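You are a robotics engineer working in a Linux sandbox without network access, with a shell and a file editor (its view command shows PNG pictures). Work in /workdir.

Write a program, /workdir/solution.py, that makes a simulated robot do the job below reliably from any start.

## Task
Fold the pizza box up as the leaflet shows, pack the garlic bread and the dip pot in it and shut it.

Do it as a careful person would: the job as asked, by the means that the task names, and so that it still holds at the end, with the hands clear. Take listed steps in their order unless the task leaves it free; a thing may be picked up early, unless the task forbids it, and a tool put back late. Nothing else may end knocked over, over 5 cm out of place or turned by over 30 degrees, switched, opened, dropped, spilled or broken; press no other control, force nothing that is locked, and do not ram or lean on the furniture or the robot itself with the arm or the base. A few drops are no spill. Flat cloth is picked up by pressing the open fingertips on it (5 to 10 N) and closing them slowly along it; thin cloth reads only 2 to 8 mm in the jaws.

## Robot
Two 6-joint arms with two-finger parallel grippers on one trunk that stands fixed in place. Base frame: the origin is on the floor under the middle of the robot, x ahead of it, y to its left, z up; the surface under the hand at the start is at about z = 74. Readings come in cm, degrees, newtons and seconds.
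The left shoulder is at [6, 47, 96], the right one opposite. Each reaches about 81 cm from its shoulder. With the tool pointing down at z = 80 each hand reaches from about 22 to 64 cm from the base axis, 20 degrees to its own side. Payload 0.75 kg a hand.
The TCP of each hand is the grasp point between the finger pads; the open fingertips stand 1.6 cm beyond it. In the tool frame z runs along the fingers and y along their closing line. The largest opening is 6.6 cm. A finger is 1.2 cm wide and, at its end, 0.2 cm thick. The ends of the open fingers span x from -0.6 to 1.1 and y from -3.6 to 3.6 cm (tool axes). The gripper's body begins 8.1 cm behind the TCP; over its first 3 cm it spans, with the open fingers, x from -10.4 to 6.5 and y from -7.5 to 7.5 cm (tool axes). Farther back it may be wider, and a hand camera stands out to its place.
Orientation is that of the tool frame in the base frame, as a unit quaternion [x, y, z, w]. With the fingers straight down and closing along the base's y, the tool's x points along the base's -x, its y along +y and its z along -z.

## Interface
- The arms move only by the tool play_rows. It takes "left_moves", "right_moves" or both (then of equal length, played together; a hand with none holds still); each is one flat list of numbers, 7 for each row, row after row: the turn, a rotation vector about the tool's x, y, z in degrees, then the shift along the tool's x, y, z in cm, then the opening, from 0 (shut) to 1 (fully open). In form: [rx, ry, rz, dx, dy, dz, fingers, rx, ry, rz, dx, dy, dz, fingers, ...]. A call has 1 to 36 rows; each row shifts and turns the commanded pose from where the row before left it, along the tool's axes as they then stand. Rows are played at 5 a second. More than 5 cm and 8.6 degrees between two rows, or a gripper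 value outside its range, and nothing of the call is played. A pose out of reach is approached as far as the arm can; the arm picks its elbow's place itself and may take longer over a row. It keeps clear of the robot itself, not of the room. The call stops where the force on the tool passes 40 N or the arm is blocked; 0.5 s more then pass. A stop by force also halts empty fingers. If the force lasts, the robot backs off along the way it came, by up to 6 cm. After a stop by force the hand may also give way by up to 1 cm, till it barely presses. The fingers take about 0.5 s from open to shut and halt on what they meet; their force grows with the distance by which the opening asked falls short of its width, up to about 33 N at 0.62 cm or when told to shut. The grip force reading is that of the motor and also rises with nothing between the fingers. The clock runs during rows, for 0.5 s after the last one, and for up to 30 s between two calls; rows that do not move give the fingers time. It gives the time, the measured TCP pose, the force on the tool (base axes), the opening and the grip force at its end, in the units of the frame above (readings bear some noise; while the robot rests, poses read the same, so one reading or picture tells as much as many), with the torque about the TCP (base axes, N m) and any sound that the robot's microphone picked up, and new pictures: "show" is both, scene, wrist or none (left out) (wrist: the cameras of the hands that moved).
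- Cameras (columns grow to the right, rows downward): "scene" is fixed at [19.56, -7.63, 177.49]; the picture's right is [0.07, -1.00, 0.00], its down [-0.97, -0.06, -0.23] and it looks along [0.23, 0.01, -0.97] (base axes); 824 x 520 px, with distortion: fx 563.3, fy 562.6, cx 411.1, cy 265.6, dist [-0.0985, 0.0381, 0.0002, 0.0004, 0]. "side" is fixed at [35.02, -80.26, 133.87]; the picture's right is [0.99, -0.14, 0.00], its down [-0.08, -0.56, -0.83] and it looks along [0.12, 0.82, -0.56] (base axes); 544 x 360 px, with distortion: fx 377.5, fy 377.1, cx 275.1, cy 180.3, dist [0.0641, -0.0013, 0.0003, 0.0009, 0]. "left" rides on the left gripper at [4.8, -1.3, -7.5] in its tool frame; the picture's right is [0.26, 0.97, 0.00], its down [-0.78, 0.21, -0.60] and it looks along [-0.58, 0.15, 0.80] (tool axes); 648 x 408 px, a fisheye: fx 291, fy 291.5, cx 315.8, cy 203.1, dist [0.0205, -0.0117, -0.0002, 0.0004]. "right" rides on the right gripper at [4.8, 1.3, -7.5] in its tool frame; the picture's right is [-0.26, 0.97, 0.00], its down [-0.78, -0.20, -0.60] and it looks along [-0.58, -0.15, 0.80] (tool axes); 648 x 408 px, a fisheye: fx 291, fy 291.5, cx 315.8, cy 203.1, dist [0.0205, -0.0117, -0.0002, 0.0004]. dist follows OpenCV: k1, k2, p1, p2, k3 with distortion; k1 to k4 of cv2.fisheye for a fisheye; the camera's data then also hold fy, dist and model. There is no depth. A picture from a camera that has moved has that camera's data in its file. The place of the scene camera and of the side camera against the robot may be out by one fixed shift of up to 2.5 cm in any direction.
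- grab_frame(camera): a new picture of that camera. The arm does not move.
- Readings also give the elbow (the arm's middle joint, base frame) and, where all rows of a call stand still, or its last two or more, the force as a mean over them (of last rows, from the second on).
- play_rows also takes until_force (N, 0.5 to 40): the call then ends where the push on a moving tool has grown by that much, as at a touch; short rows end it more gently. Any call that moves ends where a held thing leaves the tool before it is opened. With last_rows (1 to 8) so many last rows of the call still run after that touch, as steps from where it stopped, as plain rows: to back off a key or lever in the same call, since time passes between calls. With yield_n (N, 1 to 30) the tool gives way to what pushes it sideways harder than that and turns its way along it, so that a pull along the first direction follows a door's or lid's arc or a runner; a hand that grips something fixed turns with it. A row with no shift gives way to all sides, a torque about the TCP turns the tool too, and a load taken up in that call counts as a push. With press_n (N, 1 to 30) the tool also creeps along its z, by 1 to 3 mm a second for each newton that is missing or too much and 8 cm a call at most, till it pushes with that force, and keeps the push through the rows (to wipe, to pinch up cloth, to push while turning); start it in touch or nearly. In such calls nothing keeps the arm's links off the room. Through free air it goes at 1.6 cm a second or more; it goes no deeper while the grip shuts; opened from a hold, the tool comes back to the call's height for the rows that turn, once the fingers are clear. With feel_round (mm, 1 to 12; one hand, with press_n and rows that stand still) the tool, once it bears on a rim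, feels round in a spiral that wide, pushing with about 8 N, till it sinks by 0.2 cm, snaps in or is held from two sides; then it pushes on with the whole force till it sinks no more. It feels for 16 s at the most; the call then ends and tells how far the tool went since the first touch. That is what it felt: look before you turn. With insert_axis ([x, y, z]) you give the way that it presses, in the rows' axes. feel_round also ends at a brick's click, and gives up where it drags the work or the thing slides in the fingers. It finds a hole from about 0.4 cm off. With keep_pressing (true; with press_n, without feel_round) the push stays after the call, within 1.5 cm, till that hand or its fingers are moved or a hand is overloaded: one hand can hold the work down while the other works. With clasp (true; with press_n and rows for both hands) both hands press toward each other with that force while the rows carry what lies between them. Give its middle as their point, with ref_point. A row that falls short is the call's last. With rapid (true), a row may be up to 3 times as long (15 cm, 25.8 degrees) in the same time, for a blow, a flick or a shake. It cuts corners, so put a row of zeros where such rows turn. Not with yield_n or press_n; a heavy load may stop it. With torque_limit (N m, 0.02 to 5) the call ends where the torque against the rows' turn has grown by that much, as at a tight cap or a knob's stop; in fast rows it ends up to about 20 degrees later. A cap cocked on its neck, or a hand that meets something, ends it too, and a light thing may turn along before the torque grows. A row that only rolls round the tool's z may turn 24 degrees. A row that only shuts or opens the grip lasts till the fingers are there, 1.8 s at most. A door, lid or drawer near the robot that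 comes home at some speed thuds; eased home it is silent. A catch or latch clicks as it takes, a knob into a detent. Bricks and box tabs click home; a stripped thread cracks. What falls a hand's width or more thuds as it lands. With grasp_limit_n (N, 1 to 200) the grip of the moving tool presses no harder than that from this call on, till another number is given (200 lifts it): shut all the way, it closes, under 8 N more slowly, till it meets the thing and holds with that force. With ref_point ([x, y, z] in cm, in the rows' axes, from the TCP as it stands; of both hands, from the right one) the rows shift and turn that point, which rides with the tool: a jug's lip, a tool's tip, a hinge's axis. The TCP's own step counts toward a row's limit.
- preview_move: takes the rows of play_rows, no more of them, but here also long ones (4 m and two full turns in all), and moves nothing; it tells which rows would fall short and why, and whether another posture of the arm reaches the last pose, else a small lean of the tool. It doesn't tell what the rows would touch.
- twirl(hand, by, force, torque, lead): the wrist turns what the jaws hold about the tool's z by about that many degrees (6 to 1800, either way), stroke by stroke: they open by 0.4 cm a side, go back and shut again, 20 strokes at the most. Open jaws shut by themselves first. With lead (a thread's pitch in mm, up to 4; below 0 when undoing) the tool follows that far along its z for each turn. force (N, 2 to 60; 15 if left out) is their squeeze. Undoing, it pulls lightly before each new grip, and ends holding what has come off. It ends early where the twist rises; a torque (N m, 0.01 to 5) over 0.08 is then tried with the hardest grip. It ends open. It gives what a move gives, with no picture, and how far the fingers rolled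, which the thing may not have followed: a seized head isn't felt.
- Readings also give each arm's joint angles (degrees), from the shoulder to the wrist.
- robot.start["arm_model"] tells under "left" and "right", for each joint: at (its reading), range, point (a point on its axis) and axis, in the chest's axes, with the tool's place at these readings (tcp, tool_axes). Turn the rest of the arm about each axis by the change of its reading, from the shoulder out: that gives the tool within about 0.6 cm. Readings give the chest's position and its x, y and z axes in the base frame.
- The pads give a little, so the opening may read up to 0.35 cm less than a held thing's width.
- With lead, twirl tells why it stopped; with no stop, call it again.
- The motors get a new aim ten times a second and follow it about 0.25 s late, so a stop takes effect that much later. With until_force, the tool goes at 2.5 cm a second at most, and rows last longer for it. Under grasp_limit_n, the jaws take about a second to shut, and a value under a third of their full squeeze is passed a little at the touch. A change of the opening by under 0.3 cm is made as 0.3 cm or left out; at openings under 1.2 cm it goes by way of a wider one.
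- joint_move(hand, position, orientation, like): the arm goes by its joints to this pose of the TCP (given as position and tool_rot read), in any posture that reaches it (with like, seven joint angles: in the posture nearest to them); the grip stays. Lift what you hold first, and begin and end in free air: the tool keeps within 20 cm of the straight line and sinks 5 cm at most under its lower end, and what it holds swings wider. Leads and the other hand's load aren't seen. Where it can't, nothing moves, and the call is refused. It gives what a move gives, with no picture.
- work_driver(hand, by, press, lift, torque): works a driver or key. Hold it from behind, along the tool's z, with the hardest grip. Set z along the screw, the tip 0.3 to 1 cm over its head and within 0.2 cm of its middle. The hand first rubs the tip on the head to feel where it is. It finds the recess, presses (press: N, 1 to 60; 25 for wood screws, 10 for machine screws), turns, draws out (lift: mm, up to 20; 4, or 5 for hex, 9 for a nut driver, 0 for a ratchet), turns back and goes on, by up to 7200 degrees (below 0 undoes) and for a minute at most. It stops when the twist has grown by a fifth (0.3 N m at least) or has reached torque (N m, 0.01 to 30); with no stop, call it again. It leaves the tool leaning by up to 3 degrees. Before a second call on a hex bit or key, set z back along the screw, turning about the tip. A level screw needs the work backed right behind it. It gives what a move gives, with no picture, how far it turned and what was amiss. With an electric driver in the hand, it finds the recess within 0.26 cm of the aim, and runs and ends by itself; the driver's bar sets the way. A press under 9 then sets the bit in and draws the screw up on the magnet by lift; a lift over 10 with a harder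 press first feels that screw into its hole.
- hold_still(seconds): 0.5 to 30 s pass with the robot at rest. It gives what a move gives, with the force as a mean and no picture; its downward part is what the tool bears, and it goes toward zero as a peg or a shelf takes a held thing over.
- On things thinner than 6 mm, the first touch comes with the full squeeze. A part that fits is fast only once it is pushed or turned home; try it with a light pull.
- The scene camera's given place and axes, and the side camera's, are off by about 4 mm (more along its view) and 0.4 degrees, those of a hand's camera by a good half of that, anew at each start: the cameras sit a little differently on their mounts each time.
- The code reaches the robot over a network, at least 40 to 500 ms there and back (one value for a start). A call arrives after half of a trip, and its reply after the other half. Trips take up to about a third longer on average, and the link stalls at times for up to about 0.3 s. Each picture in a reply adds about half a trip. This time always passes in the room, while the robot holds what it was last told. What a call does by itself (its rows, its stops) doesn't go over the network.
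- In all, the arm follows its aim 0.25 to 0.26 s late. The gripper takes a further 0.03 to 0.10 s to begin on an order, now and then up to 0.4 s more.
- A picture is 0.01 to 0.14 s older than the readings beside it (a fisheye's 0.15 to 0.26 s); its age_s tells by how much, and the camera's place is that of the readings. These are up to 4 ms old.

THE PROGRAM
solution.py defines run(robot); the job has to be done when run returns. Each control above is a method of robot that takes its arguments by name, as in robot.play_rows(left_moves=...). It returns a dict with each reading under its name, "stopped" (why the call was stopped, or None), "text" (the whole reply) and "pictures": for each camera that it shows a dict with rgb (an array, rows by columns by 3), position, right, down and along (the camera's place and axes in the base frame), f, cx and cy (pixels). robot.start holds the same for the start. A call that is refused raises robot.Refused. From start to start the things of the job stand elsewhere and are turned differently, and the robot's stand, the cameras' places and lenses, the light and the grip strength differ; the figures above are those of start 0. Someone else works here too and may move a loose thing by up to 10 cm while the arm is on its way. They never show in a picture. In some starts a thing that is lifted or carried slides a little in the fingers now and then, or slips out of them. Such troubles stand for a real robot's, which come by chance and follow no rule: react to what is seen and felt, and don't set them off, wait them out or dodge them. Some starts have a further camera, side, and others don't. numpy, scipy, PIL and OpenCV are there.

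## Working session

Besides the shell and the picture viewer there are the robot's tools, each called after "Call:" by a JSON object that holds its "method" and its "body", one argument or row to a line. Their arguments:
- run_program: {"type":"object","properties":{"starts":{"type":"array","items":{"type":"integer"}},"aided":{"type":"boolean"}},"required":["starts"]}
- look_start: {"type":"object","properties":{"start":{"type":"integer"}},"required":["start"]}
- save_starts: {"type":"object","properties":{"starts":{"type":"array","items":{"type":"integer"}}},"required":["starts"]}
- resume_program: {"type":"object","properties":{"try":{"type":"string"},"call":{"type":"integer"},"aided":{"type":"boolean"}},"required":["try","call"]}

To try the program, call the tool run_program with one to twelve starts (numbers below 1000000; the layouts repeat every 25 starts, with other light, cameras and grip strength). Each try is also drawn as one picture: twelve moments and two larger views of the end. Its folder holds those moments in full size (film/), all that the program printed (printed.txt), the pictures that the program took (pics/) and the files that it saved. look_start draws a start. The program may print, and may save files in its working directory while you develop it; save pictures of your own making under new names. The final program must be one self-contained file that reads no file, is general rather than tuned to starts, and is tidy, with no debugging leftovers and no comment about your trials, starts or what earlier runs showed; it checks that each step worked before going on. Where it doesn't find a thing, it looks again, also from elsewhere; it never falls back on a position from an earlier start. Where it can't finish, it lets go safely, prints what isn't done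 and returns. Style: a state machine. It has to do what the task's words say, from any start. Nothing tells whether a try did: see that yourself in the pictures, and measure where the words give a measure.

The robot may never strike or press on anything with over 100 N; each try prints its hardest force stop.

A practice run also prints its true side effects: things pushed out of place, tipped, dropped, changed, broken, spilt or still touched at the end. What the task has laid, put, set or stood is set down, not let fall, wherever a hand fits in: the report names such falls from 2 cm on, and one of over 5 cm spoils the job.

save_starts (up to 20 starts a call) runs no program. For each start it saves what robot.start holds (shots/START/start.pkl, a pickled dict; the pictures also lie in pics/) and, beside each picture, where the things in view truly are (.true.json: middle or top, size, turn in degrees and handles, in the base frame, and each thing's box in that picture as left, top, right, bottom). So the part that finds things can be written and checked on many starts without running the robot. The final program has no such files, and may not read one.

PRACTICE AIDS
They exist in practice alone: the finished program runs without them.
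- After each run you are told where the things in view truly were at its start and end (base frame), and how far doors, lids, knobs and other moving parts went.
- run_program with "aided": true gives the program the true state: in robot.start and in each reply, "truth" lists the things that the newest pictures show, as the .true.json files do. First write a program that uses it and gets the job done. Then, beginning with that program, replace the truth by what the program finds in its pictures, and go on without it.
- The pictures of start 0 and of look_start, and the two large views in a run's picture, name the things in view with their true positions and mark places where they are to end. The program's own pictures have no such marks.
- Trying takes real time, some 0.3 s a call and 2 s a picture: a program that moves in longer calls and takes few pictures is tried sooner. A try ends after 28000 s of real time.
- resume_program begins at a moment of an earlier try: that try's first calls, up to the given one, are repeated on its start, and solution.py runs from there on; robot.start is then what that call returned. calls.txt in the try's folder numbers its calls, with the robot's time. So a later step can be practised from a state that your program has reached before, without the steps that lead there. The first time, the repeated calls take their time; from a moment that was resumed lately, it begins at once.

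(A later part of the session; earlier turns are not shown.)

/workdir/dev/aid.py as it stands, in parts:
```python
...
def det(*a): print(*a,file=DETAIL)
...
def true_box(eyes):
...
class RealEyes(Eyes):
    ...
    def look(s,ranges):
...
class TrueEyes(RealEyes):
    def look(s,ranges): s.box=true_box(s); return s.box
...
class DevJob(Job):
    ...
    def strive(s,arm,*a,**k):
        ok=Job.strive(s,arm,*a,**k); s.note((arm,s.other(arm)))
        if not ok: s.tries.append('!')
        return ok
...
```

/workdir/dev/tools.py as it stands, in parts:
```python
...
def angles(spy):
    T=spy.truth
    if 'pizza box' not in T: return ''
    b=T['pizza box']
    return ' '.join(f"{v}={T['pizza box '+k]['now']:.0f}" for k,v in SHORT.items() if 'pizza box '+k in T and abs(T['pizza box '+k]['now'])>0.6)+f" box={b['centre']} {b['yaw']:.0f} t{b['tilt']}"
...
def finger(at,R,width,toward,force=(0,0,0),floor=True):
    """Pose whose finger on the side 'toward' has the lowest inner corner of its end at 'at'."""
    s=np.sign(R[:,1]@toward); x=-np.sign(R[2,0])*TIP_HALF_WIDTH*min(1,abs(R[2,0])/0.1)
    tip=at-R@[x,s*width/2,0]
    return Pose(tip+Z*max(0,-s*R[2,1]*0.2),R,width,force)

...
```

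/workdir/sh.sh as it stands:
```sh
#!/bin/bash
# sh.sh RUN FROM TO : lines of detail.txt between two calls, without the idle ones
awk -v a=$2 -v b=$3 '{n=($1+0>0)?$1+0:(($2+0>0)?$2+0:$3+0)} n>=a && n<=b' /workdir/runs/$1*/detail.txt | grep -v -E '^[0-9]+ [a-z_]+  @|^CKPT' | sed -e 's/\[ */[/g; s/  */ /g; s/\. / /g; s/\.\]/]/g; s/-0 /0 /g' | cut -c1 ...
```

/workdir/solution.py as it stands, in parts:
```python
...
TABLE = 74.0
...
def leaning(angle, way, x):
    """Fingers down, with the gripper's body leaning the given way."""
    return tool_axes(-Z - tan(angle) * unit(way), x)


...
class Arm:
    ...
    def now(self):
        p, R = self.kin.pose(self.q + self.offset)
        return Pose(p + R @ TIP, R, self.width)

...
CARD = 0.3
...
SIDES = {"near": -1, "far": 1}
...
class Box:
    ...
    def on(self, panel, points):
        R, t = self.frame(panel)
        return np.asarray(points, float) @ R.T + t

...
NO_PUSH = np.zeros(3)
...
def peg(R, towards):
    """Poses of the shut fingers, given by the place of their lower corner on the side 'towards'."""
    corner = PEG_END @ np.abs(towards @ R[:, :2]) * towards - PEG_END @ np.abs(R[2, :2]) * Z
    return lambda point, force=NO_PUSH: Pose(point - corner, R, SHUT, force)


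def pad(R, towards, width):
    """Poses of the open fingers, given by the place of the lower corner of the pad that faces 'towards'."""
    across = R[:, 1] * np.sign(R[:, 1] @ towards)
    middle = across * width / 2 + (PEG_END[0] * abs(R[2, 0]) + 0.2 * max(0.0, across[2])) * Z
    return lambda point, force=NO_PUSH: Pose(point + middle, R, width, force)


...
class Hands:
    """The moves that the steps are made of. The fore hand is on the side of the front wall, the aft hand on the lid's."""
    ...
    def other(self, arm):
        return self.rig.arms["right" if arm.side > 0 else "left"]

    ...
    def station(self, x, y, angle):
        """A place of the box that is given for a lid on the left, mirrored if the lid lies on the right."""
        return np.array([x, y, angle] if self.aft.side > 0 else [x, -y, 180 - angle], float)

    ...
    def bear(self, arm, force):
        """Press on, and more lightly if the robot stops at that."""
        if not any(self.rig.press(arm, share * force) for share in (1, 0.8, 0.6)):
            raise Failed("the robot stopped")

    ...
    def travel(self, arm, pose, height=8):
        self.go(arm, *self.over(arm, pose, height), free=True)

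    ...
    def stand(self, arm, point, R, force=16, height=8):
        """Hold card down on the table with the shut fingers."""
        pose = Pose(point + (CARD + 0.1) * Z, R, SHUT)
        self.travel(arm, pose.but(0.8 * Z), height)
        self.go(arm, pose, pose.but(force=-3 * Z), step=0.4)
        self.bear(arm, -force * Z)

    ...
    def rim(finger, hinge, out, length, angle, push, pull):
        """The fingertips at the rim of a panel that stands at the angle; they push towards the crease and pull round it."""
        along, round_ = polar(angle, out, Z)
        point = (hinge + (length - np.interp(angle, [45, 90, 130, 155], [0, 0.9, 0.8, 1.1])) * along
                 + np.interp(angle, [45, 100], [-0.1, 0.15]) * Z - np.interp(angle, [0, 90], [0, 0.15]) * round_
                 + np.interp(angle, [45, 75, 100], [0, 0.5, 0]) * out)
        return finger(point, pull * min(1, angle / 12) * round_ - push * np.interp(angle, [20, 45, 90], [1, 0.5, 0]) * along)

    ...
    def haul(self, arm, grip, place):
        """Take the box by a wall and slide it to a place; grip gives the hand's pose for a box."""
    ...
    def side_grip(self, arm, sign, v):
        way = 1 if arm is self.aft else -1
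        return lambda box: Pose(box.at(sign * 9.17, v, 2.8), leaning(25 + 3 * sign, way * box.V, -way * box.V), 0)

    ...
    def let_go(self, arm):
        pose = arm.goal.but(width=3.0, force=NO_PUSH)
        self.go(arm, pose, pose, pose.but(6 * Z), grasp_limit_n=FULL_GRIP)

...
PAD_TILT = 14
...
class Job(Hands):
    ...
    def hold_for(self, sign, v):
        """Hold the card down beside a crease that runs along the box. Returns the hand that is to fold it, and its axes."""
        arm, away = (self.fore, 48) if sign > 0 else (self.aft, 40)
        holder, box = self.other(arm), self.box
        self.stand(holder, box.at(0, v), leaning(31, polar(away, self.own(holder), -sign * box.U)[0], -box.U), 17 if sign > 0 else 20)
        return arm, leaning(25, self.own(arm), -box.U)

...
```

```bash
cd /workdir && cat dev/aid.py && cat dev/exp_pry.py && sed -n 300,332p src/g_job.py
```

```text
# ---- dev tools (practice only)
import pickle, glob, time, sys, os
np.set_printoptions(precision=1, suppress=True, linewidth=200)
DETAIL=open('detail.txt','w',buffering=1)
def det(*a): print(*a,file=DETAIL)
class Spy:
    def __init__(s,r): s.r=r; s.n=0; s.truth={t['name']:t for t in r.start.get('truth') or []}; s.Refused=r.Refused; s.start=r.start; s.time=0; s.last=r.start; s.seen=set()
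    def __getattr__(s,a):
        f=getattr(s.r,a)
        def call(**k):
            s.n+=1; r=f(**k); s.time=r.get('time',s.time)
            if 'left_position' in r: s.last=r
            s.truth.update({t['name']:t for t in r.get('truth') or []})
            if r.get('stopped'): det('   STOP',s.n,r['stopped'][:110])
            for l in r['text'].split('\n'):
                if any(w in l for w in('sound','heard','click','thud')): det('   SOUND',s.n,l[:120])
                elif a!='preview_move' and not re.match(r'(time|left_|right_|left joints|right joints|taken|chest|picture|truth|stop|$)',l) and l[:25] not in s.seen: s.seen.add(l[:25]); det('   TEXT',s.n,l[:260])
            return r
        return call
def _make(n): return object.__new__(globals()[n])
class Pk(pickle.Pickler):
    def persistent_id(s,o): return 'make' if o is _make else 'spy' if isinstance(o,Spy) else None
    def reducer_override(s,o):
        n=type(o).__name__
        if not isinstance(o,type) and globals().get(n) is type(o) and type(o).__module__==Spy.__module__: return _make,(n,),o.__dict__
        return NotImplemented
def ckpt(job,name):
    spy=job.rig.robot
    with open(f'ck_{name}.pkl','wb') as f: Pk(f).dump((spy.n,spy.truth,job))
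    det('CKPT',name,spy.n)
def unpickle(path,spy=None):
    class U(pickle.Unpickler):
        def persistent_load(s,i): return _make if i=='make' else spy
    return U(open(path,'rb')).load()
def load(robot,run,name):
    spy=Spy(robot); spy.n,spy.truth,job=unpickle(glob.glob(f'/workdir/runs/{run}*/ck_{name}.pkl')[0],spy)
    return job
def short(k): return ''.join(w[0] for w in k.split()) if ' ' in k else k
def brief(b): return ' '.join(f"{short(k)}={v:.0f}" for k,v in b.angles.items() if abs(v)>.9)+' @%.1f,%.1f,%.0f'%tuple(b.place)
def true_box(eyes):
    T=eyes.rig.robot.truth; b=T['pizza box']; c=np.array(b['centre'][:2]); yaw=(b['yaw']+90)%360-90
    if 'pizza box lid' in T and abs(T['pizza box back wall']['now'])<20:
        d=np.array(T['pizza box lid']['centre'][:2])-c; a=(np.degrees(np.arctan2(-d[0],d[1]))+90)%360-90
        if abs(a-yaw)<.8: yaw=a
    box=Box([*(c+eyes.shift),yaw]); m=box.V[1]>0; ang={}
    for k,n in {'front wall':'front','wall top':'top','inner wall':'inner','back wall':'back','lid':'lid','lid flap':'flap'}.items():
        if 'pizza box '+k in T: ang[n]=T['pizza box '+k]['now']
    for lr,nf in (('left','near' if m else 'far'),('right','far' if m else 'near')):
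        for k,n in (('side','side'),('front ear','front ear'),('back ear','back ear'),('lid wing','wing')):
            if f'pizza box {lr} {k}' in T: ang[f'{nf} {n}']=T[f'pizza box {lr} {k}']['now']
    return Box(box.place,ang)
def true_thing(eyes,name):
    t=eyes.rig.robot.truth[name]; return Thing(name,np.r_[np.array(t['centre'][:2])+eyes.shift,t['foot_top_z'][0]],t['yaw'])
SHOTS=[]; PICS=True
_picture=Rig.picture
def picture(s,camera):
    p=s.robot.grab_frame(camera=camera)['pictures'][camera]
    SHOTS.append((s.robot.n,camera,{k:v for k,v in p.items() if k!='rgb'},{a.name:(a.q,a.width) for a in s.arms.values()}))
    return View(camera,p,s.arms.get(camera))
Rig.picture=picture
def record(eyes,**k):
    k.update(n=eyes.rig.robot.n,shots=list(SHOTS),truth=dict(eyes.rig.robot.truth),errors=eyes.errors); SHOTS.clear()
    if eyes.box is not None: b=true_box(eyes); k.update(true=(b.place,b.angles),shift=eyes.shift)
    with open('looks.pkl','ab') as f: pickle.dump(k,f)
    def survey(s):
        share=Eyes.survey(s); s.shift=s.box.place[:2]-s.rig.robot.truth['pizza box']['centre'][:2]
        det('cal %.2f'%share,s.shift,*[np.round(s.errors[h][6:],1) for h in HANDS]); record(s,kind='survey',place=s.box.place); return share
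    def look(s,ranges):
        prior,doubt=s.box,s.doubt; b=Eyes.look(s,ranges); t=true_box(s); w=caller()
        record(s,kind='look',ranges=ranges,prior=(prior.place,prior.angles),doubt=doubt,where=w)
        dp=b.place-t.place; bad={k:b.angles[k]-t.angles[k] for k in CREASES if abs(b.angles[k]-t.angles[k])>(2.5 if k in ranges else 6)}
        det(s.rig.robot.n,'   LOOK',w,'[%.2f %.2f %.1f]'%tuple(dp),' '.join(f"{short(k)}={t.angles[k]:.0f}{d:+.0f}" for k,d in bad.items()))
        worst={k:d for k,d in bad.items() if abs(d)>(8 if k not in('top','inner','flap') else 20)}
        worst={k:d for k,d in worst.items() if not(s.rig.robot.truth['pizza box front wall']['now']>80 and 'front ear' in k)}
        if worst or abs(dp[:2]).max()>.4 or abs(dp[2])>1.3: print('  ?',s.rig.robot.n,w,'[%.1f %.1f %.1f]'%tuple(dp),' '.join(f"{short(k)}={t.angles[k]:.0f}{d:+.0f}" for k,d in worst.items()))
        return b
    def told(s,name,th,arm):
        record(s,kind='find',name=name,arm=arm,where=caller()); t=true_thing(s,name)
        det(s.rig.robot.n,'   FIND',name,arm,th and np.round([(th.centre-t.centre)@t.along,(th.centre-t.centre)@t.across,(th.angle-t.angle+90)%180-90],2)); return th
    def find(s,name): return s.told(name,Eyes.find(s,name),None)
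    def close_up(s,thing,arm): return s.told(thing.name,Eyes.close_up(s,thing,arm),arm.name)
class TrueEyes(RealEyes):
    def look(s,ranges): s.box=true_box(s); return s.box
    def find(s,name): return true_thing(s,name)
    def close_up(s,thing,arm): return true_thing(s,thing.name)
def caller(skip=('go','together','dwell','<lambda>','look','see_lid','find','told','close_up','note','travel','strive')):
    f=sys._getframe(2)
    while f.f_code.co_name in skip: f=f.f_back
    return f.f_code.co_name
def info(arm): return f"d{arm.posture(arm.now())[1]:.0f}p{arm.q[4]:.0f}"
class DevJob(Job):
    shown={}; stop_at=None
    def note(s,arms=(),tag=None):
        if s.eyes.box is None: return
        spy=s.rig.robot; b=true_box(s.eyes); ch={k:v for k,v in b.angles.items() if abs(v-s.shown.get(k,0))>1.2}; s.shown={**s.shown,**ch}
        det(spy.n,tag or caller(),*[f"{a.name[0]}{np.round((a.now().tip-a.goal.tip)@b.axes,1)} F{np.linalg.norm(spy.last[a.name+'_contact_force']):.0f} {info(a)}"+(f' w{a.width:.1f}' if a.goal.width not in(SHUT,OPENING) else '') for a in arms],
              ' '.join(f"{short(k)}={v:.0f}" for k,v in ch.items()),'@%.1f,%.1f,%.0f'%tuple(b.place))
    def together(s,paths,**k):
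        try: Job.together(s,paths,**k)
        finally: s.note(() if k.get('free') else paths)
    def strive(s,arm,*a,**k):
        ok=Job.strive(s,arm,*a,**k); s.note((arm,s.other(arm)))
        if not ok: s.tries.append('!')
        return ok
    def dwell(s,t): Job.dwell(s,t); s.note((),'dwelt')
def wrap(name):
    def state(s):
        spy=s.rig.robot; s.count=getattr(s,'count',{}); k=s.count[name]=s.count.get(name,0)+1
        if name==s.stop_at: return 'done'
        ckpt(s,name+(str(k) if k>1 else '')); n=spy.n; s.tries=[]
        try: return getattr(Job,name)(s)
        finally:
            b=true_box(s.eyes); ch={k:v for k,v in b.angles.items() if abs(v-s.__dict__.get('told',{}).get(k,0))>5}; s.told={**s.__dict__.get('told',{}),**ch}
            if name not in('survey','make_room'): print(name,n,' '.join(s.tries),'|',' '.join(f"{short(k)}={v:.0f}" for k,v in ch.items()))
    setattr(DevJob,name,state)
for _n in STATES: wrap(_n)
def tally(name,f):
    def g(s,*a,**k):
        try: return getattr(Job,name)(s,*a,**k)
        finally: s.tries.append(f(true_box(s.eyes),s))
    setattr(DevJob,name,g)
tally('pry',lambda b,s:'p%.0f'%max([0]+[v for k,v in b.angles.items() if v<35 and 'ear' not in k]))
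tally('sweep',lambda b,s:'S'); tally('slide',lambda b,s:'%.0f,%.0f,%.0f'%tuple(b.place)); tally('fork',lambda b,s:'F')
def fresh(robot,eyes=RealEyes):
    rig=Rig(Spy(robot)); return DevJob(rig,eyes(rig))
def exp_pry(j,arm,v,variants,n=5):
    way=np.sign(v); F=lambda:np.linalg.norm(j.rig.robot.last[arm.name+"_contact_force"])
    for name,tilt,w,push in variants:
        res=[]
        for k in range(n):
            box=j.look(); out=way*box.V; edge=box.at(0,v); finger=pad(leaning(tilt,out,-box.U),-out,w)
            def at(reach,level,force=NO_PUSH): return finger(edge+reach*out+level*Z,force)
            trace=[]; S=j.strive
            def st(*a,**k):
                r=S(*a,**k); e=np.array([out,Z])@(arm.now().tip-at(0,0).tip); trace.append("%.1f/%.0f"%(e[0],100*e[1])+("" if r else "!")); return r
            try:
                j.strive=st; m=j.meet(arm,finger,edge,out,2 if res else 8,push); del j.strive; r,floor=m@out,m[2]; f=F()
                j.strive(arm,*[at(r,floor,s*(-2*Z-8*out)) for s in(.7,1)],at(r,floor+.7,-8*out+.5*Z),at(r-.05,floor+1.2,-8*out+Z),step=1.25)
                b=true_box(j.eyes); h=b.on("inner" if v<0 else "flap",[0,v,0])[2]-TABLE
                j.strive(arm,at(r,.6,-8*out),at(r+1.5,1))
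                res.append("\n   "+" ".join(trace)+" F%.0f h%.1f"%(f,h))
            except Failed as e: res.append(str(e)[:20])
        print(name,*res)
            self.go(arm, pose, pose)
        pose = self.straddle(-9.8, 0.6, 0, arm.width).but(width=0)
        self.go(arm, pose, pose)
        return "click" in self.rig.heard

    # -------- the lid

    def back_wall(self):
        """Raise the back wall and the lid. That is done again after the wings, which are creased on the table."""
        box = self.box
        if box.angles["back"] < 10 and self.ears_out(5, "back"):
            return "ears"
        again = min(box.angles[name + " wing"] for name in SIDES) > WING_IN
        self.stand(self.fore, box.at(0, 2), leaning(25, -box.V, -box.U), 14)
        self.loosen(self.aft, "flap", 37.02, ("back", "lid"), 1.0, (9, 7, 11), 1.5, 32)
        box = self.box

        def at(back, lid, width=2.0):
            raised, finger = box.but(back=back, lid=lid), pad(leaning(35, box.V, -box.U), -box.V, width)
            if back + lid > 55:
                return finger(raised.on("flap", [0, 35, -CARD / 2]))
            point = raised.on("flap", [0, 37.02, -CARD / 2]) - 2 * polar(55, box.V, Z)[0]
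            return finger(point + max(0.0, TABLE + 0.3 - point[2]) * polar(55, box.V, Z)[0])

        back, lid = box.angles["back"], box.angles["lid"]
        self.travel(self.aft, at(back, lid, 5).but(2.5 * box.V), 2)
        self.go(self.aft, at(back, lid, 5), at(back, lid, 5), at(back + 1, lid, 3.5), *[at(a, min(11, lid + a - back)) for a in np.linspace(back + 3, 77 if again else 92, 14)])
        self.dwell(5)
        down = [at(a, 0) for a in (np.linspace(70, 28, 5) if again else np.linspace(85, 40, 5))]
        self.go(self.aft, *down, down[-1].but(3 * box.V + 3 * Z))
        angles = self.look(back=(0, 22 if again else 32, 70), lid=(0, 8, 35)).angles
        if angles["back"] < 5 or angles["back"] + angles["lid"] < 16:
            self.stand_back()
```

```bash
cd /workdir && ./sh.sh 122_start5 60 200 | head -130
```

```text
62 LOOK slide_to [-0.04 0.09 -0.1] 
64 slide r[0 0 0] F7 d47p55 l[0 0 -0.1] F9 d48p42 @40.5,-8.5,-15
68 LOOK slide_to [-0.04 0.06 -0.1] 
70 slide r[0.2 0 0 ] F8 d48p55 l[0 0 -0.2] F9 d48p42 @39.0,-8.1,-18
74 LOOK slide_to [-0.00 0.03 -0.1] 
79 LOOK slide_to [-0.00 0.04 -0.1] 
81 stand l[0.3 -0.1 0.4] F17 d52p26 @39.1,-8.2,-18
86 LOOK fold_side [-0.03 0.04 -0.1] 
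88 meet r[0.1 0.1 0.2] F15 d53p42 l[0 0.1 -0.2] F23 d52p26 @39.1,-8.2,-18
89 meet r[-0.5 0.3 0.1] F20 d53p42 l[0 0.1 -0.2] F24 d52p26 @39.1,-8.2,-18
90 meet r[-0.4 0.3 0 ] F22 d52p41 l[0 0 -0] F22 d52p26 @39.1,-8.2,-18
91 meet r[-0.3 0.3 0.1] F22 d52p40 l[0 0 -0] F23 d52p26 @39.1,-8.2,-18
92 meet r[0.1 0.3 0.1] F29 d52p39 l[0 0 -0] F26 d52p26 @39.1,-8.2,-18
93 pry r[-0.1 -0.1 -0.2] F19 d53p45 l[0 0 -0] F23 d52p26 fs=5 @39.1,-8.2,-18
97 LOOK fold_side [-0.08 -0.01 -0.2] 
99 meet r[0.3 0.2 0.2] F13 d53p41 l[0 0 -0] F21 d52p26 @39.1,-8.2,-18
100 meet r[-0.2 0.2 0 ] F18 d53p42 l[0 0 -0] F24 d52p26 @39.1,-8.2,-18
101 meet r[-0.4 0.3 0 ] F21 d53p42 l[0 0 -0] F23 d52p26 @39.1,-8.2,-18
102 meet r[-0.5 0.3 -0.1] F22 d52p41 l[0 0 -0] F22 d52p26 @39.1,-8.2,-18
103 meet r[-0.2 0.3 0 ] F25 d52p40 l[-0.1 0 -0.1] F24 d52p26 @39.1,-8.2,-18
104 meet r[0.1 0.3 0.1] F29 d52p39 l[-0.1 0 -0.1] F23 d52p26 fs=6 @39.0,-8.2,-18
105 pry r[0 0 0] F20 d53p45 l[-0.1 0 -0.1] F23 d52p26 fs=14 @39.0,-8.2,-18
109 LOOK fold_side [-0.01 -0.01 -0.0] 
111 meet r[0.4 0.2 0.2] F8 d51p47 l[-0.1 0 -0.1] F22 d52p26 @39.0,-8.2,-18
112 meet r[-0.1 0.1 0 ] F16 d51p48 l[-0.1 0 -0.1] F23 d52p26 @39.0,-8.2,-18
113 meet r[-0.1 0.1 -0.1] F19 d51p48 l[-0.1 0 -0.1] F24 d52p26 @39.0,-8.2,-18
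114 meet r[-0.2 0.1 -0.1] F20 d51p48 l[-0.1 0 -0.1] F24 d52p26 @39.0,-8.2,-18
115 meet r[-0.1 0.1 -0.1] F20 d51p48 l[-0.1 0 -0.1] F23 d52p26 @39.0,-8.2,-18
116 meet r[-0.3 0.2 -0.1] F20 d51p47 l[-0.1 0 -0.1] F24 d52p26 @39.0,-8.2,-18
117 meet r[-0.3 0.2 -0.1] F20 d50p47 l[-0.1 0 -0.1] F24 d52p26 @39.0,-8.2,-18
118 meet r[-0.2 0.2 -0.1] F20 d50p46 l[-0.1 0 -0.1] F24 d52p26 @39.0,-8.2,-18
119 sweep r[0.2 0.1 0.5] F23 d44p37 l[-0.1 0 -0.1] F22 d52p26 fs=141 ffe=-11 fbe=-11 @39.0,-8.2,-18
120 dwelt fs=156 ffe=-62 fbe=-61 @39.0,-8.2,-18
121 sweep r[-0.1 0.1 0 ] F18 d49p48 fs=89 ffe=-28 fbe=-28 @39.0,-8.2,-18
126 LOOK fold_side [-0.04 0.05 -0.2] 
130 LOOK slide_to [-0.04 0.04 -0.2] 
132 stand r[0.1 0.1 0.1] F19 d50p48 @38.7,-7.4,-19
137 LOOK fold_side [-0.04 0.04 -0.1] 
139 meet l[0 0.2 0.3] F21 d43p32 r[0 0 -0] F26 d50p48 @38.7,-7.4,-19
140 meet l[0.6 0.4 0.1] F8 d43p32 r[0 -0.1 0 ] F26 d50p48 @38.7,-7.4,-19
141 meet l[0.8 0.3 0.3] F25 d44p33 r[0 -0.1 0 ] F25 d50p48 @38.7,-7.4,-19
142 meet l[0.4 0 0.5] F27 d45p34 r[0 -0.1 0 ] F26 d50p48 @38.7,-7.4,-19
143 meet l[0.2 -0.3 0.7] F29 d45p34 r[0 -0.1 0 ] F26 d50p48 @38.7,-7.4,-19
145 pry l[0.3 0 0 ] F20 d44p36 r[-0.1 -0.1 -0.1] F26 d50p48 @38.6,-7.4,-19
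150 LOOK fold_side [-0.01 0.03 -0.1] 
152 meet l[0.2 0.1 0.3] F18 d43p32 r[-0.1 0 0.1] F27 d50p49 @38.5,-7.4,-19
153 meet l[0.7 0.4 0.2] F8 d44p32 r[0 0 0] F28 d50p48 @38.5,-7.4,-19
154 meet l[0.7 0.3 0.4] F27 d44p33 r[0 0 0] F27 d50p48 @38.5,-7.4,-19
155 meet l[0.3 0 0.6] F30 d45p34 r[0 0 0] F27 d50p48 @38.5,-7.4,-19
157 pry l[0.2 0.1 -0.1] F21 d44p36 r[0 0 0] F26 d50p49 @38.5,-7.4,-18
162 LOOK fold_side [-0.05 0.04 -0.3] 
164 meet l[0 0.1 0.3] F22 d43p32 r[0 -0.1 0 ] F26 d50p49 @38.5,-7.4,-18
165 meet l[0.8 0.4 0.2] F9 d43p32 r[-0.1 0 0 ] F26 d50p49 @38.5,-7.4,-18
166 meet l[0.7 0.3 0.4] F25 d44p33 r[-0.1 0 0 ] F25 d50p49 @38.5,-7.4,-18
167 meet l[0.4 -0.1 0.6] F30 d45p34 r[0 0 -0.1] F26 d50p49 @38.5,-7.4,-18
169 pry l[0.3 0 0 ] F21 d44p36 r[-0.2 0 0 ] F29 d50p49 @38.4,-7.4,-19
174 LOOK fold_side [-0.06 0.06 -0.3] 
176 meet l[0 0.1 0.3] F21 d43p32 r[0 0 -0] F27 d50p49 @38.4,-7.4,-18
177 meet l[0.6 0.4 0.1] F7 d43p32 r[0 0 -0] F29 d50p49 @38.4,-7.4,-18
178 meet l[0.7 0.3 0.3] F24 d44p32 r[0 0.1 0 ] F28 d50p49 @38.4,-7.4,-18
179 meet l[0.4 0 0.6] F28 d44p33 r[0 0 0] F27 d50p49 @38.4,-7.4,-18
180 meet l[0.3 -0.1 0.8] F30 d45p34 r[0 0 0] F27 d50p49 @38.4,-7.4,-18
182 pry l[0.2 0.1 0 ] F21 d44p36 r[-0.1 0 0 ] F29 d50p50 @38.3,-7.4,-19
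187 LOOK fold_side [-0.04 0.08 -0.1] 
189 meet l[0 0.2 0.3] F22 d43p32 r[0 0 0] F30 d50p50 @38.3,-7.4,-19
190 meet l[0.6 0.4 0.1] F8 d43p32 r[0 0 0] F30 d50p50 @38.3,-7.4,-19
191 meet l[0.7 0.4 0.3] F25 d44p33 r[0 0 0] F29 d50p50 @38.3,-7.4,-19
192 meet l[0.4 0 0.6] F27 d44p34 r[0 0 0] F29 d50p50 @38.3,-7.4,-19
193 meet l[0.2 -0.2 0.8] F33 d45p34 r[0 0 -0.1] F28 d50p50 @38.3,-7.4,-19
195 pry l[0.1 0.1 0 ] F21 d44p36 r[0 0 0.1] F28 d50p50 @38.3,-7.4,-18
200 LOOK fold_side [-0.04 0.07 -0.2] 
```

```bash
cd /workdir && cat runs/122_start*/printed.txt | grep -E "^(sides|hook|back_wall)" | cut -c1-220; echo; cat runs/113_start*/printed.txt runs/120_start*/printed.txt| grep -E "^(sides|hook|back_wall)" | cut -c1-220
```

```text
sides 83 p2 S p14 S p0 p0 ! p0 ! p0 p0 ! p0 ! p0 ! p0 ! p0 ! p0 ! ! p0 p0 ! p0 ! p0 ! p0 ! p0 ! p0 ! p0 ! p0 ! p0 40,-9,-17 ! p0 ! p0 ! p0 ! p0 ! p0 ! p0 ! p0 ! p0 ! p0 ! p0 | ns=11 fs=87 ffe=-22 fbe=-22
sides 841 40,-11,-15 | 
sides 858 40,-9,-17 ! ! p0 ! p0 ! p0 ! p0 ! p0 ! ! p0 ! p0 ! p0 ! p0 ! p0 ! ! p0 ! p0 ! p0 ! p0 ! p0 40,-9,-17 S | ns=86 nfe=-13 nbe=-11
hook 1333 ! p0 p2 p7 S | front=10 top=64 inner=7
back_wall 1456 p4 | back=28
back_wall 1604  | back=19
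sides 81 p2 p13 p22 S p0 p0 p0 p0 p0 p0 p0 p0 p0 p0 ! S S | ns=87 nfe=-18 nbe=-8 fs=87 ffe=-19 fbe=-19
hook 388 p1 p2 p2 ! p2 p2 p7 S | front=9 top=67
back_wall 545 p4 | back=28 lid=6
back_wall 669  | back=20
sides 75 p5 p14 S p0 p0 p0 p0 p0 p0 p0 p0 p0 p0 39,-8,-19 p0 p0 p0 p0 p0 p0 p0 p0 p0 p0 39,-8,-18 p0 p0 p0 p0 p0 p0 p0 p0 p0 p0 | fs=89 ffe=-28 fbe=-28
sides 608 p0 p0 S | ns=88 nfe=-19 nbe=-7
hook 727 ! p0 p3 ! p3 ! p3 ! p3 ! p3 ! p3 p5 | front=5
hook 849 S | top=70
back_wall 933 p4 | back=30 lid=5
back_wall 1058  | back=19
sides 87 p2 p14 S p0 p0 p0 p0 p0 p0 p0 p0 p0 p0 ! p0 ! p0 p0 ! p0 p0 ! ! p0 p0 p0 S | ns=87 nfe=-17 nbe=-10 fs=86 ffe=-14 fbe=-14
hook 528 p7 S | front=10 top=67
back_wall 627 p4 | back=30
back_wall 758  | back=19
sides 72 p2 p12 p19 S p0 p0 p0 p0 p0 p0 p0 p0 ! p0 ! p0 S | ns=86 nfe=-12 nbe=-9 fs=88 ffe=-26 fbe=-26
hook 388 p1 ! p1 p1 ! ! p1 ! p1 p1 p1 p6 | top=6
hook 506 p8 S | front=9 top=68
back_wall 603 p0 p0 p1 p1 p1 p1 p1 p1 | 
back_wall 723 p1 p1 p1 p2 p3 | back=29
back_wall 895  | back=20
sides 56 p6 p14 S p0 p0 p0 p0 p0 p0 p0 ! p0 p0 p0 S | ns=86 nfe=-12 nbe=-8 fs=91 ffe=-36 fbe=-36
hook 366 p5 p9 S | front=10 top=67
back_wall 470 p4 | back=28 lid=10
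back_wall 587  | back=22

sides 77 p11 p20 S p0 p0 p0 p0 | ns=13 fs=92 ffe=-38 fbe=-38
sides: the robot stopped
sides 169 p0 S | ns=87 nfe=-16 nbe=-10
hook 275 p7 S | front=10 top=67
back_wall 368 p1 p4 | back=31
back_wall 506  | back=19
sides 119 p2 p13 p18 S p0 p0 p0 S S S 39,-9,-18 S S S | ns=27 fs=90 ffe=-33 fbe=-33
sides: the near side does not come up
sides 329 39,-9,-18 S S S 39,-8,-18 S S S | ns=85 nfe=-12 nbe=-7
hook 539 ! p1 p6 S | front=9 top=69
back_wall 645 ! p0 p0 p0 p0 p0 p0 p0 ! p0 | 
back_wall: an end of the blank does not come off the table
back_wall 731 ! p0 ! p0 p0 p0 ! p0 p3 p1 p1 | 
back_wall: an end of the blank does not come off the table
back_wall 820 p3 | back=28
back_wall 948  | back=19
sides 69 p3 p12 p17 S p0 p0 S | ns=88 nfe=-19 nbe=-17 fs=91 ffe=-35 fbe=-35
hook 229 p9 S | front=10 top=71
back_wall 319 p4 | back=28 lid=6
back_wall 451  | back=20
sides 67 p1 p11 p19 S S p0 p0 p0 S | ns=88 nfe=-20 nbe=-8 fs=87 ffe=-17 fbe=-17
hook 257 p8 S | front=10 top=68
back_wall 345 p4 | back=28 lid=7 fbe=88
back_wall 470  | back=20
sides 65 p1 p11 p16 S p0 p0 p0 p0 p0 S | ns=86 nfe=-12 nbe=-6 fs=90 ffe=-30 fbe=-30
hook 282 p1 p1 p2 p1 p1 p2 p6 S | front=9 top=72
back_wall 438 p4 | back=30 lid=7
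back_wall 560  | back=20
sides 77 p1 p12 p17 S p0 p0 p0 S | ns=88 nfe=-20 nbe=-17 fs=88 ffe=-22 fbe=-22
hook 264 p2 p5 p6 S | front=9 top=69
back_wall 385 p4 | back=28
back_wall 507  | back=20
sides 75 p2 p14 p22 S p0 p0 p0 p0 S | ns=86 nfe=-13 nbe=-6 fs=87 ffe=-20 fbe=-20
hook 268 p0 p0 p0 p0 p0 p0 p0 p5 | 
hook 366 p6 S | front=9 top=67 inner=5
back_wall 463 p4 | back=29 lid=7 fbe=89
back_wall 589  | back=20
```

```bash
cd /workdir && grep -n "^CARD\|^TIP\|^TABLE\|^OPENING" src/*.py; ./sh.sh 122_start7 388 470 | head -80
```

```text
src/a_geom.py:18:TABLE = 74.0
src/a_geom.py:19:OPENING = 6.6
src/a_geom.py:20:TIP = np.array([0.36, 0.0, 1.69])    # middle of the fingers' ends, in tool axes
src/c_see.py:95:CARD = 0.3
388 LOOK fold_ear [-0.12 -0.03 0.3] 
390 haul l[-0.1 0.6 -0.6] F16 d54p50 w0.2 @34.4,0.1,-11
392 let_go l[0.2 0.4 -0.1] F7 d50p46 w3.0 @35.9,2.3,-1
396 LOOK hook [-0.13 0.05 0.2] 
398 stand l[0.4 0.2 0.1] F13 d47p31 @36.2,1.9,-0
403 LOOK loosen [-0.15 0.10 0.1] 
405 meet r[-0.5 -0.3 0.1] F24 d38p32 w3.2 l[0 0.2 -0.2] F25 d47p31 @36.2,1.9,-0
406 meet r[-0.6 0.4 0.1] F7 d38p31 w3.2 l[0 0.1 -0.1] F25 d47p31 @36.2,1.9,-0
407 meet r[-0.2 0.7 0.1] F15 d39p31 w3.2 l[0 0.1 -0.1] F26 d47p31 @36.2,1.9,-0
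408 meet r[-0.1 0.2 0.1] F25 d39p32 w3.4 l[0 0.1 -0.1] F24 d47p31 @36.2,1.9,-0
409 meet r[-0.2 -0.1 0 ] F32 d40p33 w3.4 l[0 0.1 -0.1] F24 d47p31 @36.2,1.9,-0
410 pry r[-0.2 0.3 0.2] F16 d39p42 w3.2 l[0.1 0.2 -0.1] F26 d47p31 inner=-1 @36.2,2.0,-0
414 LOOK loosen [-0.08 0.06 0.4] 
416 meet r[-0.3 0 0.1] F20 d39p32 w3.3 l[0.1 0.2 -0.1] F24 d46p31 @36.2,2.0,-0
417 meet r[0.1 0.9 0.5] F6 d39p32 w3.2 l[0 0.2 -0.1] F26 d46p31 @36.2,2.0,-0
418 meet r[0.2 0.7 0.8] F26 d40p32 w3.3 l[0 0.2 -0.1] F24 d46p31 @36.2,2.0,-0
 STOP 419 stopped in row 3 (right hand): the force on the tool passed its limit at 40 N (the readings are from after the
422 meet r[0 0.1 0 ] F6 d40p32 w3.5 l[0 0 -0.1] F34 d47p31 @36.3,2.1,-0
423 pry r[-0.3 0.1 0.2] F16 d39p42 w3.2 l[0.1 0 -0.1] F34 d47p31 @36.3,2.1,-0
427 LOOK loosen [-0.10 -0.03 0.2] 
429 meet r[-0.2 0 0.1] F12 d39p32 w3.2 l[0.1 0 -0.1] F31 d47p31 @36.3,2.0,-0
430 meet r[0 0.7 0.1] F13 d39p32 w3.2 l[0 0 -0.1] F32 d47p31 @36.3,2.0,-0
431 meet r[0.1 0.4 0.1] F20 d40p32 w3.3 l[0 0 -0.2] F32 d47p31 @36.3,2.0,-0
432 meet r[0.1 0 0.2] F31 d40p32 w3.4 l[0.1 0 -0.1] F33 d47p31 @36.3,2.0,-0
433 pry r[-0.2 0.3 0.2] F17 d39p42 w3.2 l[0.1 0 -0.1] F33 d47p31 @36.3,2.0,-0
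437 LOOK loosen [-0.06 0.04 0.4] 
439 meet r[-0.4 0 0.1] F20 d39p32 w3.3 l[0.1 0 -0.1] F29 d47p31 @36.3,2.0,-0
440 meet r[-0.2 0.9 0.4] F10 d39p32 w3.2 l[0.1 0 -0.1] F32 d47p31 @36.3,2.0,-0
441 meet r[0 0.7 0.6] F27 d40p32 w3.3 l[0.1 0 -0.1] F30 d47p31 @36.3,2.0,-0
 STOP 442 stopped in row 3 (right hand): the force on the tool passed its limit at 40 N (the readings are from after the
445 meet r[0 0 -0] F7 d40p33 w3.5 l[0 0.1 -0.1] F28 d47p31 @36.4,2.0,-0
 STOP 446 stopped in row 3 (right hand): the force on the tool passed its limit at 40 N (the readings are from after the
449 meet r[0.1 0.1 0.1] F8 d40p33 w3.2 l[0 0.1 -0.2] F23 d47p32 @36.4,2.1,-0
450 pry r[0.4 0.3 0.2] F17 d40p42 w3.2 l[0 0.2 -0.2] F24 d47p32 @36.4,2.1,-0
454 LOOK loosen [-0.10 -0.01 0.2] 
456 meet r[0 0 0.1] F19 d39p32 w3.3 l[0 0.2 -0.2] F23 d47p32 @36.4,2.1,-0
457 meet r[-0.1 0.8 0.4] F9 d39p32 w3.2 l[0 0.2 -0.2] F24 d47p32 @36.4,2.1,-0
458 meet r[0.1 0.8 0.7] F27 d40p32 w3.3 l[0 0.2 -0.2] F22 d47p32 @36.4,2.1,-0
 STOP 459 stopped in row 3 (right hand): the force on the tool passed its limit at 40 N (the readings are from after the
462 meet r[0 0 0] F3 d40p33 w3.6 l[0 0.1 -0.2] F24 d47p32 @36.4,2.2,-0
463 pry r[0 0.4 0.1] F17 d40p42 w3.2 l[0 0.1 -0.1] F24 d47p32 @36.4,2.2,-0
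467 LOOK loosen [-0.05 -0.03 0.4] 
469 meet r[-0.3 -0.2 0.1] F18 d39p32 w3.2 l[0 0.1 -0.1] F22 d47p32 @36.4,2.2,-0
470 meet r[-0.3 0.6 0.2] F11 d39p32 w3.2 l[0 0.1 -0.1] F24 d47p32 @36.4,2.2,-0
```

```bash
cd /workdir && ./sh.sh 122_start7 603 660 | head -50; echo; ./sh.sh 122_start5 727 790 | head -56
```

```text
603 LOOK front_wall [-0.15 0.06 0.2] top=82+11 ffe=90-6
605 stand r[-0.1 0.2 0.1] F25 d53p40 @36.1,4.0,0
610 LOOK loosen [-0.13 0.04 0.2] top=82+11 ffe=90-6
612 meet l[-0.2 0.1 0.2] F23 d30p29 w3.2 r[0.1 -0.1 0 ] F19 d53p40 @36.2,4.0,1
613 meet l[-0.2 -0.4 0.1] F14 d30p29 w3.2 r[0.1 -0.1 0 ] F23 d53p40 @36.2,4.0,1
614 meet l[-0.3 -0.3 0.1] F7 d30p29 w3.2 r[0 -0.1 -0.1] F22 d53p40 @36.2,4.0,1
615 meet l[-0.2 -0.2 0.1] F13 d30p29 w3.2 r[0 -0.1 -0.1] F21 d53p40 @36.2,4.0,1
616 meet l[-0.2 0.1 0.1] F21 d30p29 w3.2 r[0 -0.1 -0.1] F21 d53p40 @36.2,4.0,1
617 pry l[-0.1 0 0.1] F14 d33p58 w3.2 r[0 -0.1 -0.1] F21 d53p40 @36.2,4.0,1
621 LOOK loosen [-0.11 0.03 0.2] top=82+11 ffe=90-6
623 meet l[-0.2 0.4 0.2] F26 d30p30 w3.2 r[0.1 -0.1 -0.1] F19 d53p40 @36.2,4.0,1
624 meet l[-0.2 -0.3 0.2] F13 d30p30 w3.2 r[0.1 -0.1 -0.1] F21 d53p40 @36.2,4.0,1
625 meet l[-0.2 -0.3 0.1] F12 d30p29 w3.2 r[0.1 -0.1 -0.1] F20 d53p40 @36.2,4.0,1
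626 meet l[-0.2 0.1 0.1] F20 d29p29 w3.2 r[0.1 -0.1 -0.1] F20 d53p40 @36.2,4.0,1
627 meet l[-0.4 -0.3 0.1] F11 d30p29 w3.2 r[0.1 -0.1 -0.1] F22 d53p40 @36.2,4.0,1
628 meet l[-0.4 -0.2 0.1] F7 d30p29 w3.2 r[0.1 -0.1 -0.1] F20 d53p40 @36.2,4.0,1
629 meet l[-0.4 -0.2 0.2] F7 d30p29 w3.2 r[0.1 -0.1 -0.1] F20 d53p40 @36.2,4.0,1
630 meet l[-0.1 0.1 0.1] F20 d30p28 w3.2 r[0.1 -0.1 -0.1] F20 d53p40 @36.2,4.0,1
631 pry l[0 0 0.2] F14 d33p58 w3.2 r[0.1 -0.1 -0.1] F22 d53p40 @36.2,4.0,0
635 LOOK loosen [-0.08 0.01 0.3] top=82+11 ffe=90-6
637 meet l[-0.5 0 0.2] F26 d30p30 w3.2 r[0.1 -0.1 -0.1] F19 d53p40 @36.2,4.0,0
638 meet l[-0.3 -0.3 0.1] F10 d30p30 w3.2 r[0.1 -0.1 -0.1] F22 d53p40 @36.2,4.0,0
639 meet l[-0.2 -0.2 0.1] F22 d30p30 w3.2 r[0.1 -0.1 -0.1] F19 d53p40 @36.2,4.0,0
640 meet l[-0.2 0.1 0.1] F22 d30p30 w3.2 r[0.1 -0.1 -0.1] F21 d53p40 @36.2,4.0,0
641 meet l[-0.3 -0.3 0.1] F11 d30p30 w3.2 r[0.1 -0.1 -0.1] F20 d53p40 @36.2,4.0,0
642 meet l[0 -0.2 0.2] F9 d30p29 w3.2 r[0.1 -0.1 -0.1] F21 d53p40 @36.2,4.0,0
643 meet l[0 0 0.2] F15 d30p29 w3.3 r[0.1 -0.1 -0.1] F21 d53p40 @36.2,4.0,0
644 pry l[0.4 0.1 0.4] F15 d33p58 w3.2 r[0.1 -0.2 -0.1] F22 d53p40 @36.2,3.9,0
648 LOOK loosen [-0.02 0.05 0.4] top=82+11 ffe=90-6
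650 meet l[0.1 0.1 0.2] F18 d30p30 w3.2 r[0.2 -0.1 -0.1] F19 d53p40 @36.2,3.9,0
651 meet l[-0.1 -0.3 0.2] F12 d30p30 w3.2 r[0.2 -0.1 -0.1] F22 d53p40 @36.2,3.9,0
652 meet l[-0.1 -0.2 0.1] F18 d30p30 w3.2 r[0.2 -0.2 -0.1] F20 d53p40 @36.2,3.9,0
653 meet l[-0.1 0 0.1] F20 d30p30 w3.2 r[0.2 -0.2 -0.1] F20 d53p40 @36.2,3.9,0
654 meet l[-0.2 -0.2 0.2] F11 d30p30 w3.2 r[0.2 -0.1 -0.1] F22 d53p40 @36.2,3.9,0
655 meet l[-0.1 -0.2 0.2] F20 d30p30 w3.2 r[0.2 -0.2 -0.1] F20 d53p40 @36.2,3.9,0
656 meet l[-0.1 0.1 0.1] F23 d30p30 w3.2 r[0.2 -0.2 -0.1] F20 d53p40 @36.2,3.9,0
657 pry l[0.1 -0.2 0.3] F13 d33p58 w3.2 r[0.2 -0.1 -0.1] F22 d53p40 @36.2,3.9,0

727 LOOK fold_ear [-0.02 0.13 -0.1] 
729 haul l[-0.2 0.1 -0.3] F8 d51p48 w0.2 @34.2,3.8,-9
731 let_go l[0 0 0.1] F10 d50p49 w3.0 @35.7,2.4,0
735 LOOK hook [-0.13 0.06 -0.4] 
737 stand l[0.1 0.1 0.2] F13 d46p32 @35.7,2.3,0
742 LOOK loosen [-0.07 0.06 -0.2] 
744 meet r[-0.1 0.2 0.2] F16 d39p31 w3.2 l[0 0.1 -0.1] F22 d46p32 @35.7,2.3,0
745 meet r[0 0.7 0.3] F7 d39p31 w3.2 l[0.1 0.1 0 ] F24 d46p32 @35.7,2.3,0
746 meet r[-0.1 0.6 0.5] F26 d39p32 w3.3 l[0 0.1 0 ] F23 d46p32 @35.7,2.3,0
 STOP 747 stopped in row 3 (right hand): the force on the tool passed its limit at 40 N (the readings are from after the
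750 meet r[0 0 0] F2 d40p33 w3.2 l[0.1 0.1 0 ] F20 d46p32 @35.7,2.4,0
751 pry r[-0.1 0.3 -0.1] F16 d39p41 w3.2 l[0.1 0.1 0 ] F23 d46p33 @35.7,2.4,0
755 LOOK loosen [-0.06 0.11 -0.1] 
757 meet r[-0.1 0.1 0.1] F17 d39p31 w3.2 l[0.1 0.2 -0.1] F20 d46p33 @35.7,2.4,0
758 meet r[-0.2 0.5 0.1] F14 d39p32 w3.2 l[0.1 0.2 -0.1] F23 d46p33 @35.7,2.4,0
759 meet r[-0.2 0.6 0.1] F13 d40p32 w3.2 l[0.1 0.2 -0.1] F21 d46p33 @35.7,2.4,0
760 meet r[-0.1 0 0.1] F28 d40p32 w3.3 l[0.1 0.2 -0.1] F22 d46p33 @35.7,2.4,0
761 pry r[-0.1 0.3 -0.1] F14 d39p41 w3.2 l[0.1 0.2 -0.1] F24 d46p33 top=3 inner=-2 @35.7,2.5,0
765 LOOK loosen [-0.06 0.05 -0.1] 
767 meet r[-0.2 0 0.1] F18 d39p31 w3.2 l[0.1 0.2 -0.1] F22 d46p33 @35.7,2.5,0
768 meet r[-0.1 0.8 0.4] F6 d39p31 w3.2 l[0.1 0.2 -0.1] F23 d46p33 @35.7,2.5,0
769 meet r[0 0.5 0.6] F29 d40p32 w3.3 l[0.1 0.2 -0.1] F23 d46p33 @35.7,2.5,1
 STOP 770 stopped in row 3 (right hand): the force on the tool passed its limit at 40 N (the readings are from after the
773 meet r[0 0 0] F4 d40p32 w3.2 l[0 0.1 -0.1] F21 d46p33 @35.7,2.5,1
774 pry r[-0.1 0.3 0 ] F16 d40p41 w3.2 l[0 0.1 -0.1] F22 d46p33 @35.7,2.5,1
778 LOOK loosen [-0.04 0.10 -0.2] 
780 meet r[-0.1 0.1 0.1] F13 d39p31 w3.2 l[0 0.1 -0.1] F19 d46p33 @35.7,2.5,1
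781 meet r[-0.1 0.9 0.4] F8 d39p32 w3.2 l[0 0.1 -0.1] F22 d46p33 @35.7,2.6,1
782 meet r[0 0.6 0.6] F28 d40p32 w3.3 l[0 0.1 -0.1] F21 d46p33 @35.7,2.6,1
 STOP 783 stopped in row 3 (right hand): the force on the tool passed its limit at 40 N (the readings are from after the
786 meet r[0 0 -0] F6 d40p33 w3.2 l[0 0.1 -0.1] F21 d46p33 @35.8,2.6,1
787 pry r[-0.2 0.3 -0.1] F16 d40p41 w3.2 l[0 0 -0] F22 d46p33 @35.8,2.6,1
```

```bash
cd /workdir && sed -i "s/if v<35 and 'ear' not in k/if v<35 and 'ear' not in k.split()/" dev/aid.py && cat > dev/exp_meet.py <<'EOF'
def m_old(s, arm, finger, edge, out, height, overlap=0.3):
    def at(reach, level, force=NO_PUSH): return finger(edge + reach * out + level * Z, force)
    s.travel(arm, at(0.8, 0.6), height)
    s.strive(arm, at(0.8, 0), at(0.8, -0.1, -2.5 * Z), step=0.35)
    floor = np.clip((arm.now().tip - at(0.8, 0).tip)[2], -0.3, 0.2)
    s.strive(arm, at(0.6, floor, -3 * Z), at(0.3, floor, -3 * Z - out), at(0, floor, -3 * Z - 2 * out),
                at(-overlap / 2, floor, -3 * Z - (2 + 10 * overlap) * out), step=0.35)
    return np.clip((arm.now().tip - at(0, 0).tip) @ out, -0.2, 0.35) * out + floor * Z
def m_kin(gap=1.1,down=3,lag=0.5,ff=1,st=0.3,drop=0.1):
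    def meet(s, arm, finger, edge, out, height):
        def at(reach, level, force=NO_PUSH): return finger(edge + reach * out + level * Z, force)
        def felt(): return np.array([out, Z]) @ (arm.now().tip - at(0, 0).tip)
        s.travel(arm, at(gap, 0.6), height)
        s.strive(arm, at(gap, 0), at(gap, -0.2, -2.5 * Z), step=0.35)
        aim, floor = felt(); level = floor = np.clip(floor, -0.3, 0.2)
        for _ in range(11):
            aim -= st
            s.strive(arm, at(aim, level, -down * Z - ff * out), ease=2)
            reach, rise = felt() - [0, floor]
            if (reach - aim > lag and reach < 0.5) or reach < -0.7: break
            level -= np.clip(rise - 0.05, 0, drop)
        return np.clip(reach, -0.7, 0.45) * out + floor * Z
    return meet
VARIANTS={'old':m_old,'new':Hands.meet,'kin':m_kin(),'kin6':m_kin(down=6,ff=2),'kinL':m_kin(lag=0.75)}
def site(j,name):
    if name in SIDES:
        sign=SIDES[name]; v=1.5 if sign>0 else 3.0; arm,R=j.hold_for(sign,v)
        def where(box): out=sign*box.U; return peg(R,-out),box.at(sign*9.17,v-sign*.7),out,4.87
        return arm,where,14,8,11,(10 if sign<0 else 0),lambda b:b.angles[name+' side']*.085
    v=-19.97 if name=='inner' else 37.02; way=np.sign(v)
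    if name=='inner':
        j.haul(j.aft, j.side_grip(j.aft, 1, 2), j.station(35.5, 2.5, 0)); j.let_go(j.aft); box=j.look()
        j.stand(j.aft, box.at(0, 0), leaning(25, box.V, -box.U), 17); arm=j.fore
    else:
        box=j.box; j.stand(j.fore, box.at(0, 2), leaning(25, -box.V, -box.U), 14); arm=j.aft
    def where(box): out=way*box.V; return pad(leaning(PAD_TILT,out,-box.U),-out,3.2),box.at(0,way*9.65),out,abs(v)-9.65
    return arm,where,8.5,(5 if way<0 else 1.5),(6 if way<0 else 2.5),0,lambda b:b.on(name,[0,v,-CARD/2])[2]-TABLE
def exp_meet(j,name,variants,n=5):
    j.tries=[]; j.eyes.__class__=TrueEyes
    arm,where,push,pull,upto,brace,measure=site(j,name); holder=j.other(arm); hold=holder.goal.force; height=8
    res={k:[] for k in variants}
    for k in range(n):
        for vn in variants:
            box=j.look(); finger,hinge,out,length=where(box); trace=[]; S=j.strive; j.tries=[]
            def st(*a,**kw):
                r=S(*a,**kw); e=np.array([out,Z])@(arm.now().tip-finger(hinge+length*out).tip); trace.append("%.2f/%.0f"%(e[0],100*e[1])+("" if r else "!")); return r
            try:
                j.strive=st; m=VARIANTS[vn](j,arm,finger,hinge+length*out,out,height); height=2; h0=hinge+m
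                if brace: j.bear(holder,hold+brace*out)
                j.strive(arm,*[finger(h0+length*out,share*(-2*Z-push*out)) for share in(.5,1,1)])
                j.strive(arm,*[j.rim(finger,h0,out,length,a,push,pull) for a in np.linspace(0,upto,4)],step=1.5); del j.strive
                h=measure(true_box(j.eyes))
                j.strive(arm,finger(h0+(length+1.5)*out+1.2*Z))
                if brace: j.bear(holder,hold)
                res[vn].append("%.1f"%h+'!'*len(j.tries)); det('TRIAL',vn,' '.join(trace),'h%.2f'%h)
            except Failed as e: j.__dict__.pop('strive',0); res[vn].append('X')
    for vn in variants: print(name,vn,*res[vn])
EOF
cat > mkx.sh <<'EOF'
#!/bin/bash
cd /workdir; cat src/[a-g]_*.py dev/aid.py $1 > solution.py; echo "$2" >> solution.py; python3 -m py_compile solution.py
EOF
chmod +x mkx.sh; ./mkx.sh dev/exp_meet.py 'def run(robot):
    j=load(robot,"122_start5","sides"); exp_meet(j,"near",list(VARIANTS),4)'; grep CKPT runs/122_start*/detail.txt | grep -E "sides |hook |back_wall " | tr '\n' ' '
```

```text
runs/122_start3/detail.txt:CKPT sides 83 runs/122_start3/detail.txt:CKPT hook 1333 runs/122_start3/detail.txt:CKPT back_wall 1456 runs/122_start4/detail.txt:CKPT sides 81 runs/122_start4/detail.txt:CKPT hook 388 runs/122_start4/detail.txt:CKPT back_wall 545 runs/122_start5/detail.txt:CKPT sides 75 runs/122_start5/detail.txt:CKPT hook 727 runs/122_start5/detail.txt:CKPT back_wall 933 runs/122_start6/detail.txt:CKPT sides 87 runs/122_start6/detail.txt:CKPT hook 528 runs/122_start6/detail.txt:CKPT back_wall 627 runs/122_start7/detail.txt:CKPT sides 72 runs/122_start7/detail.txt:CKPT hook 388 runs/122_start7/detail.txt:CKPT back_wall 603 runs/122_start9/detail.txt:CKPT sides 56 runs/122_start9/detail.txt:CKPT hook 366 runs/122_start9/detail.txt:CKPT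 back_wall 470 
```

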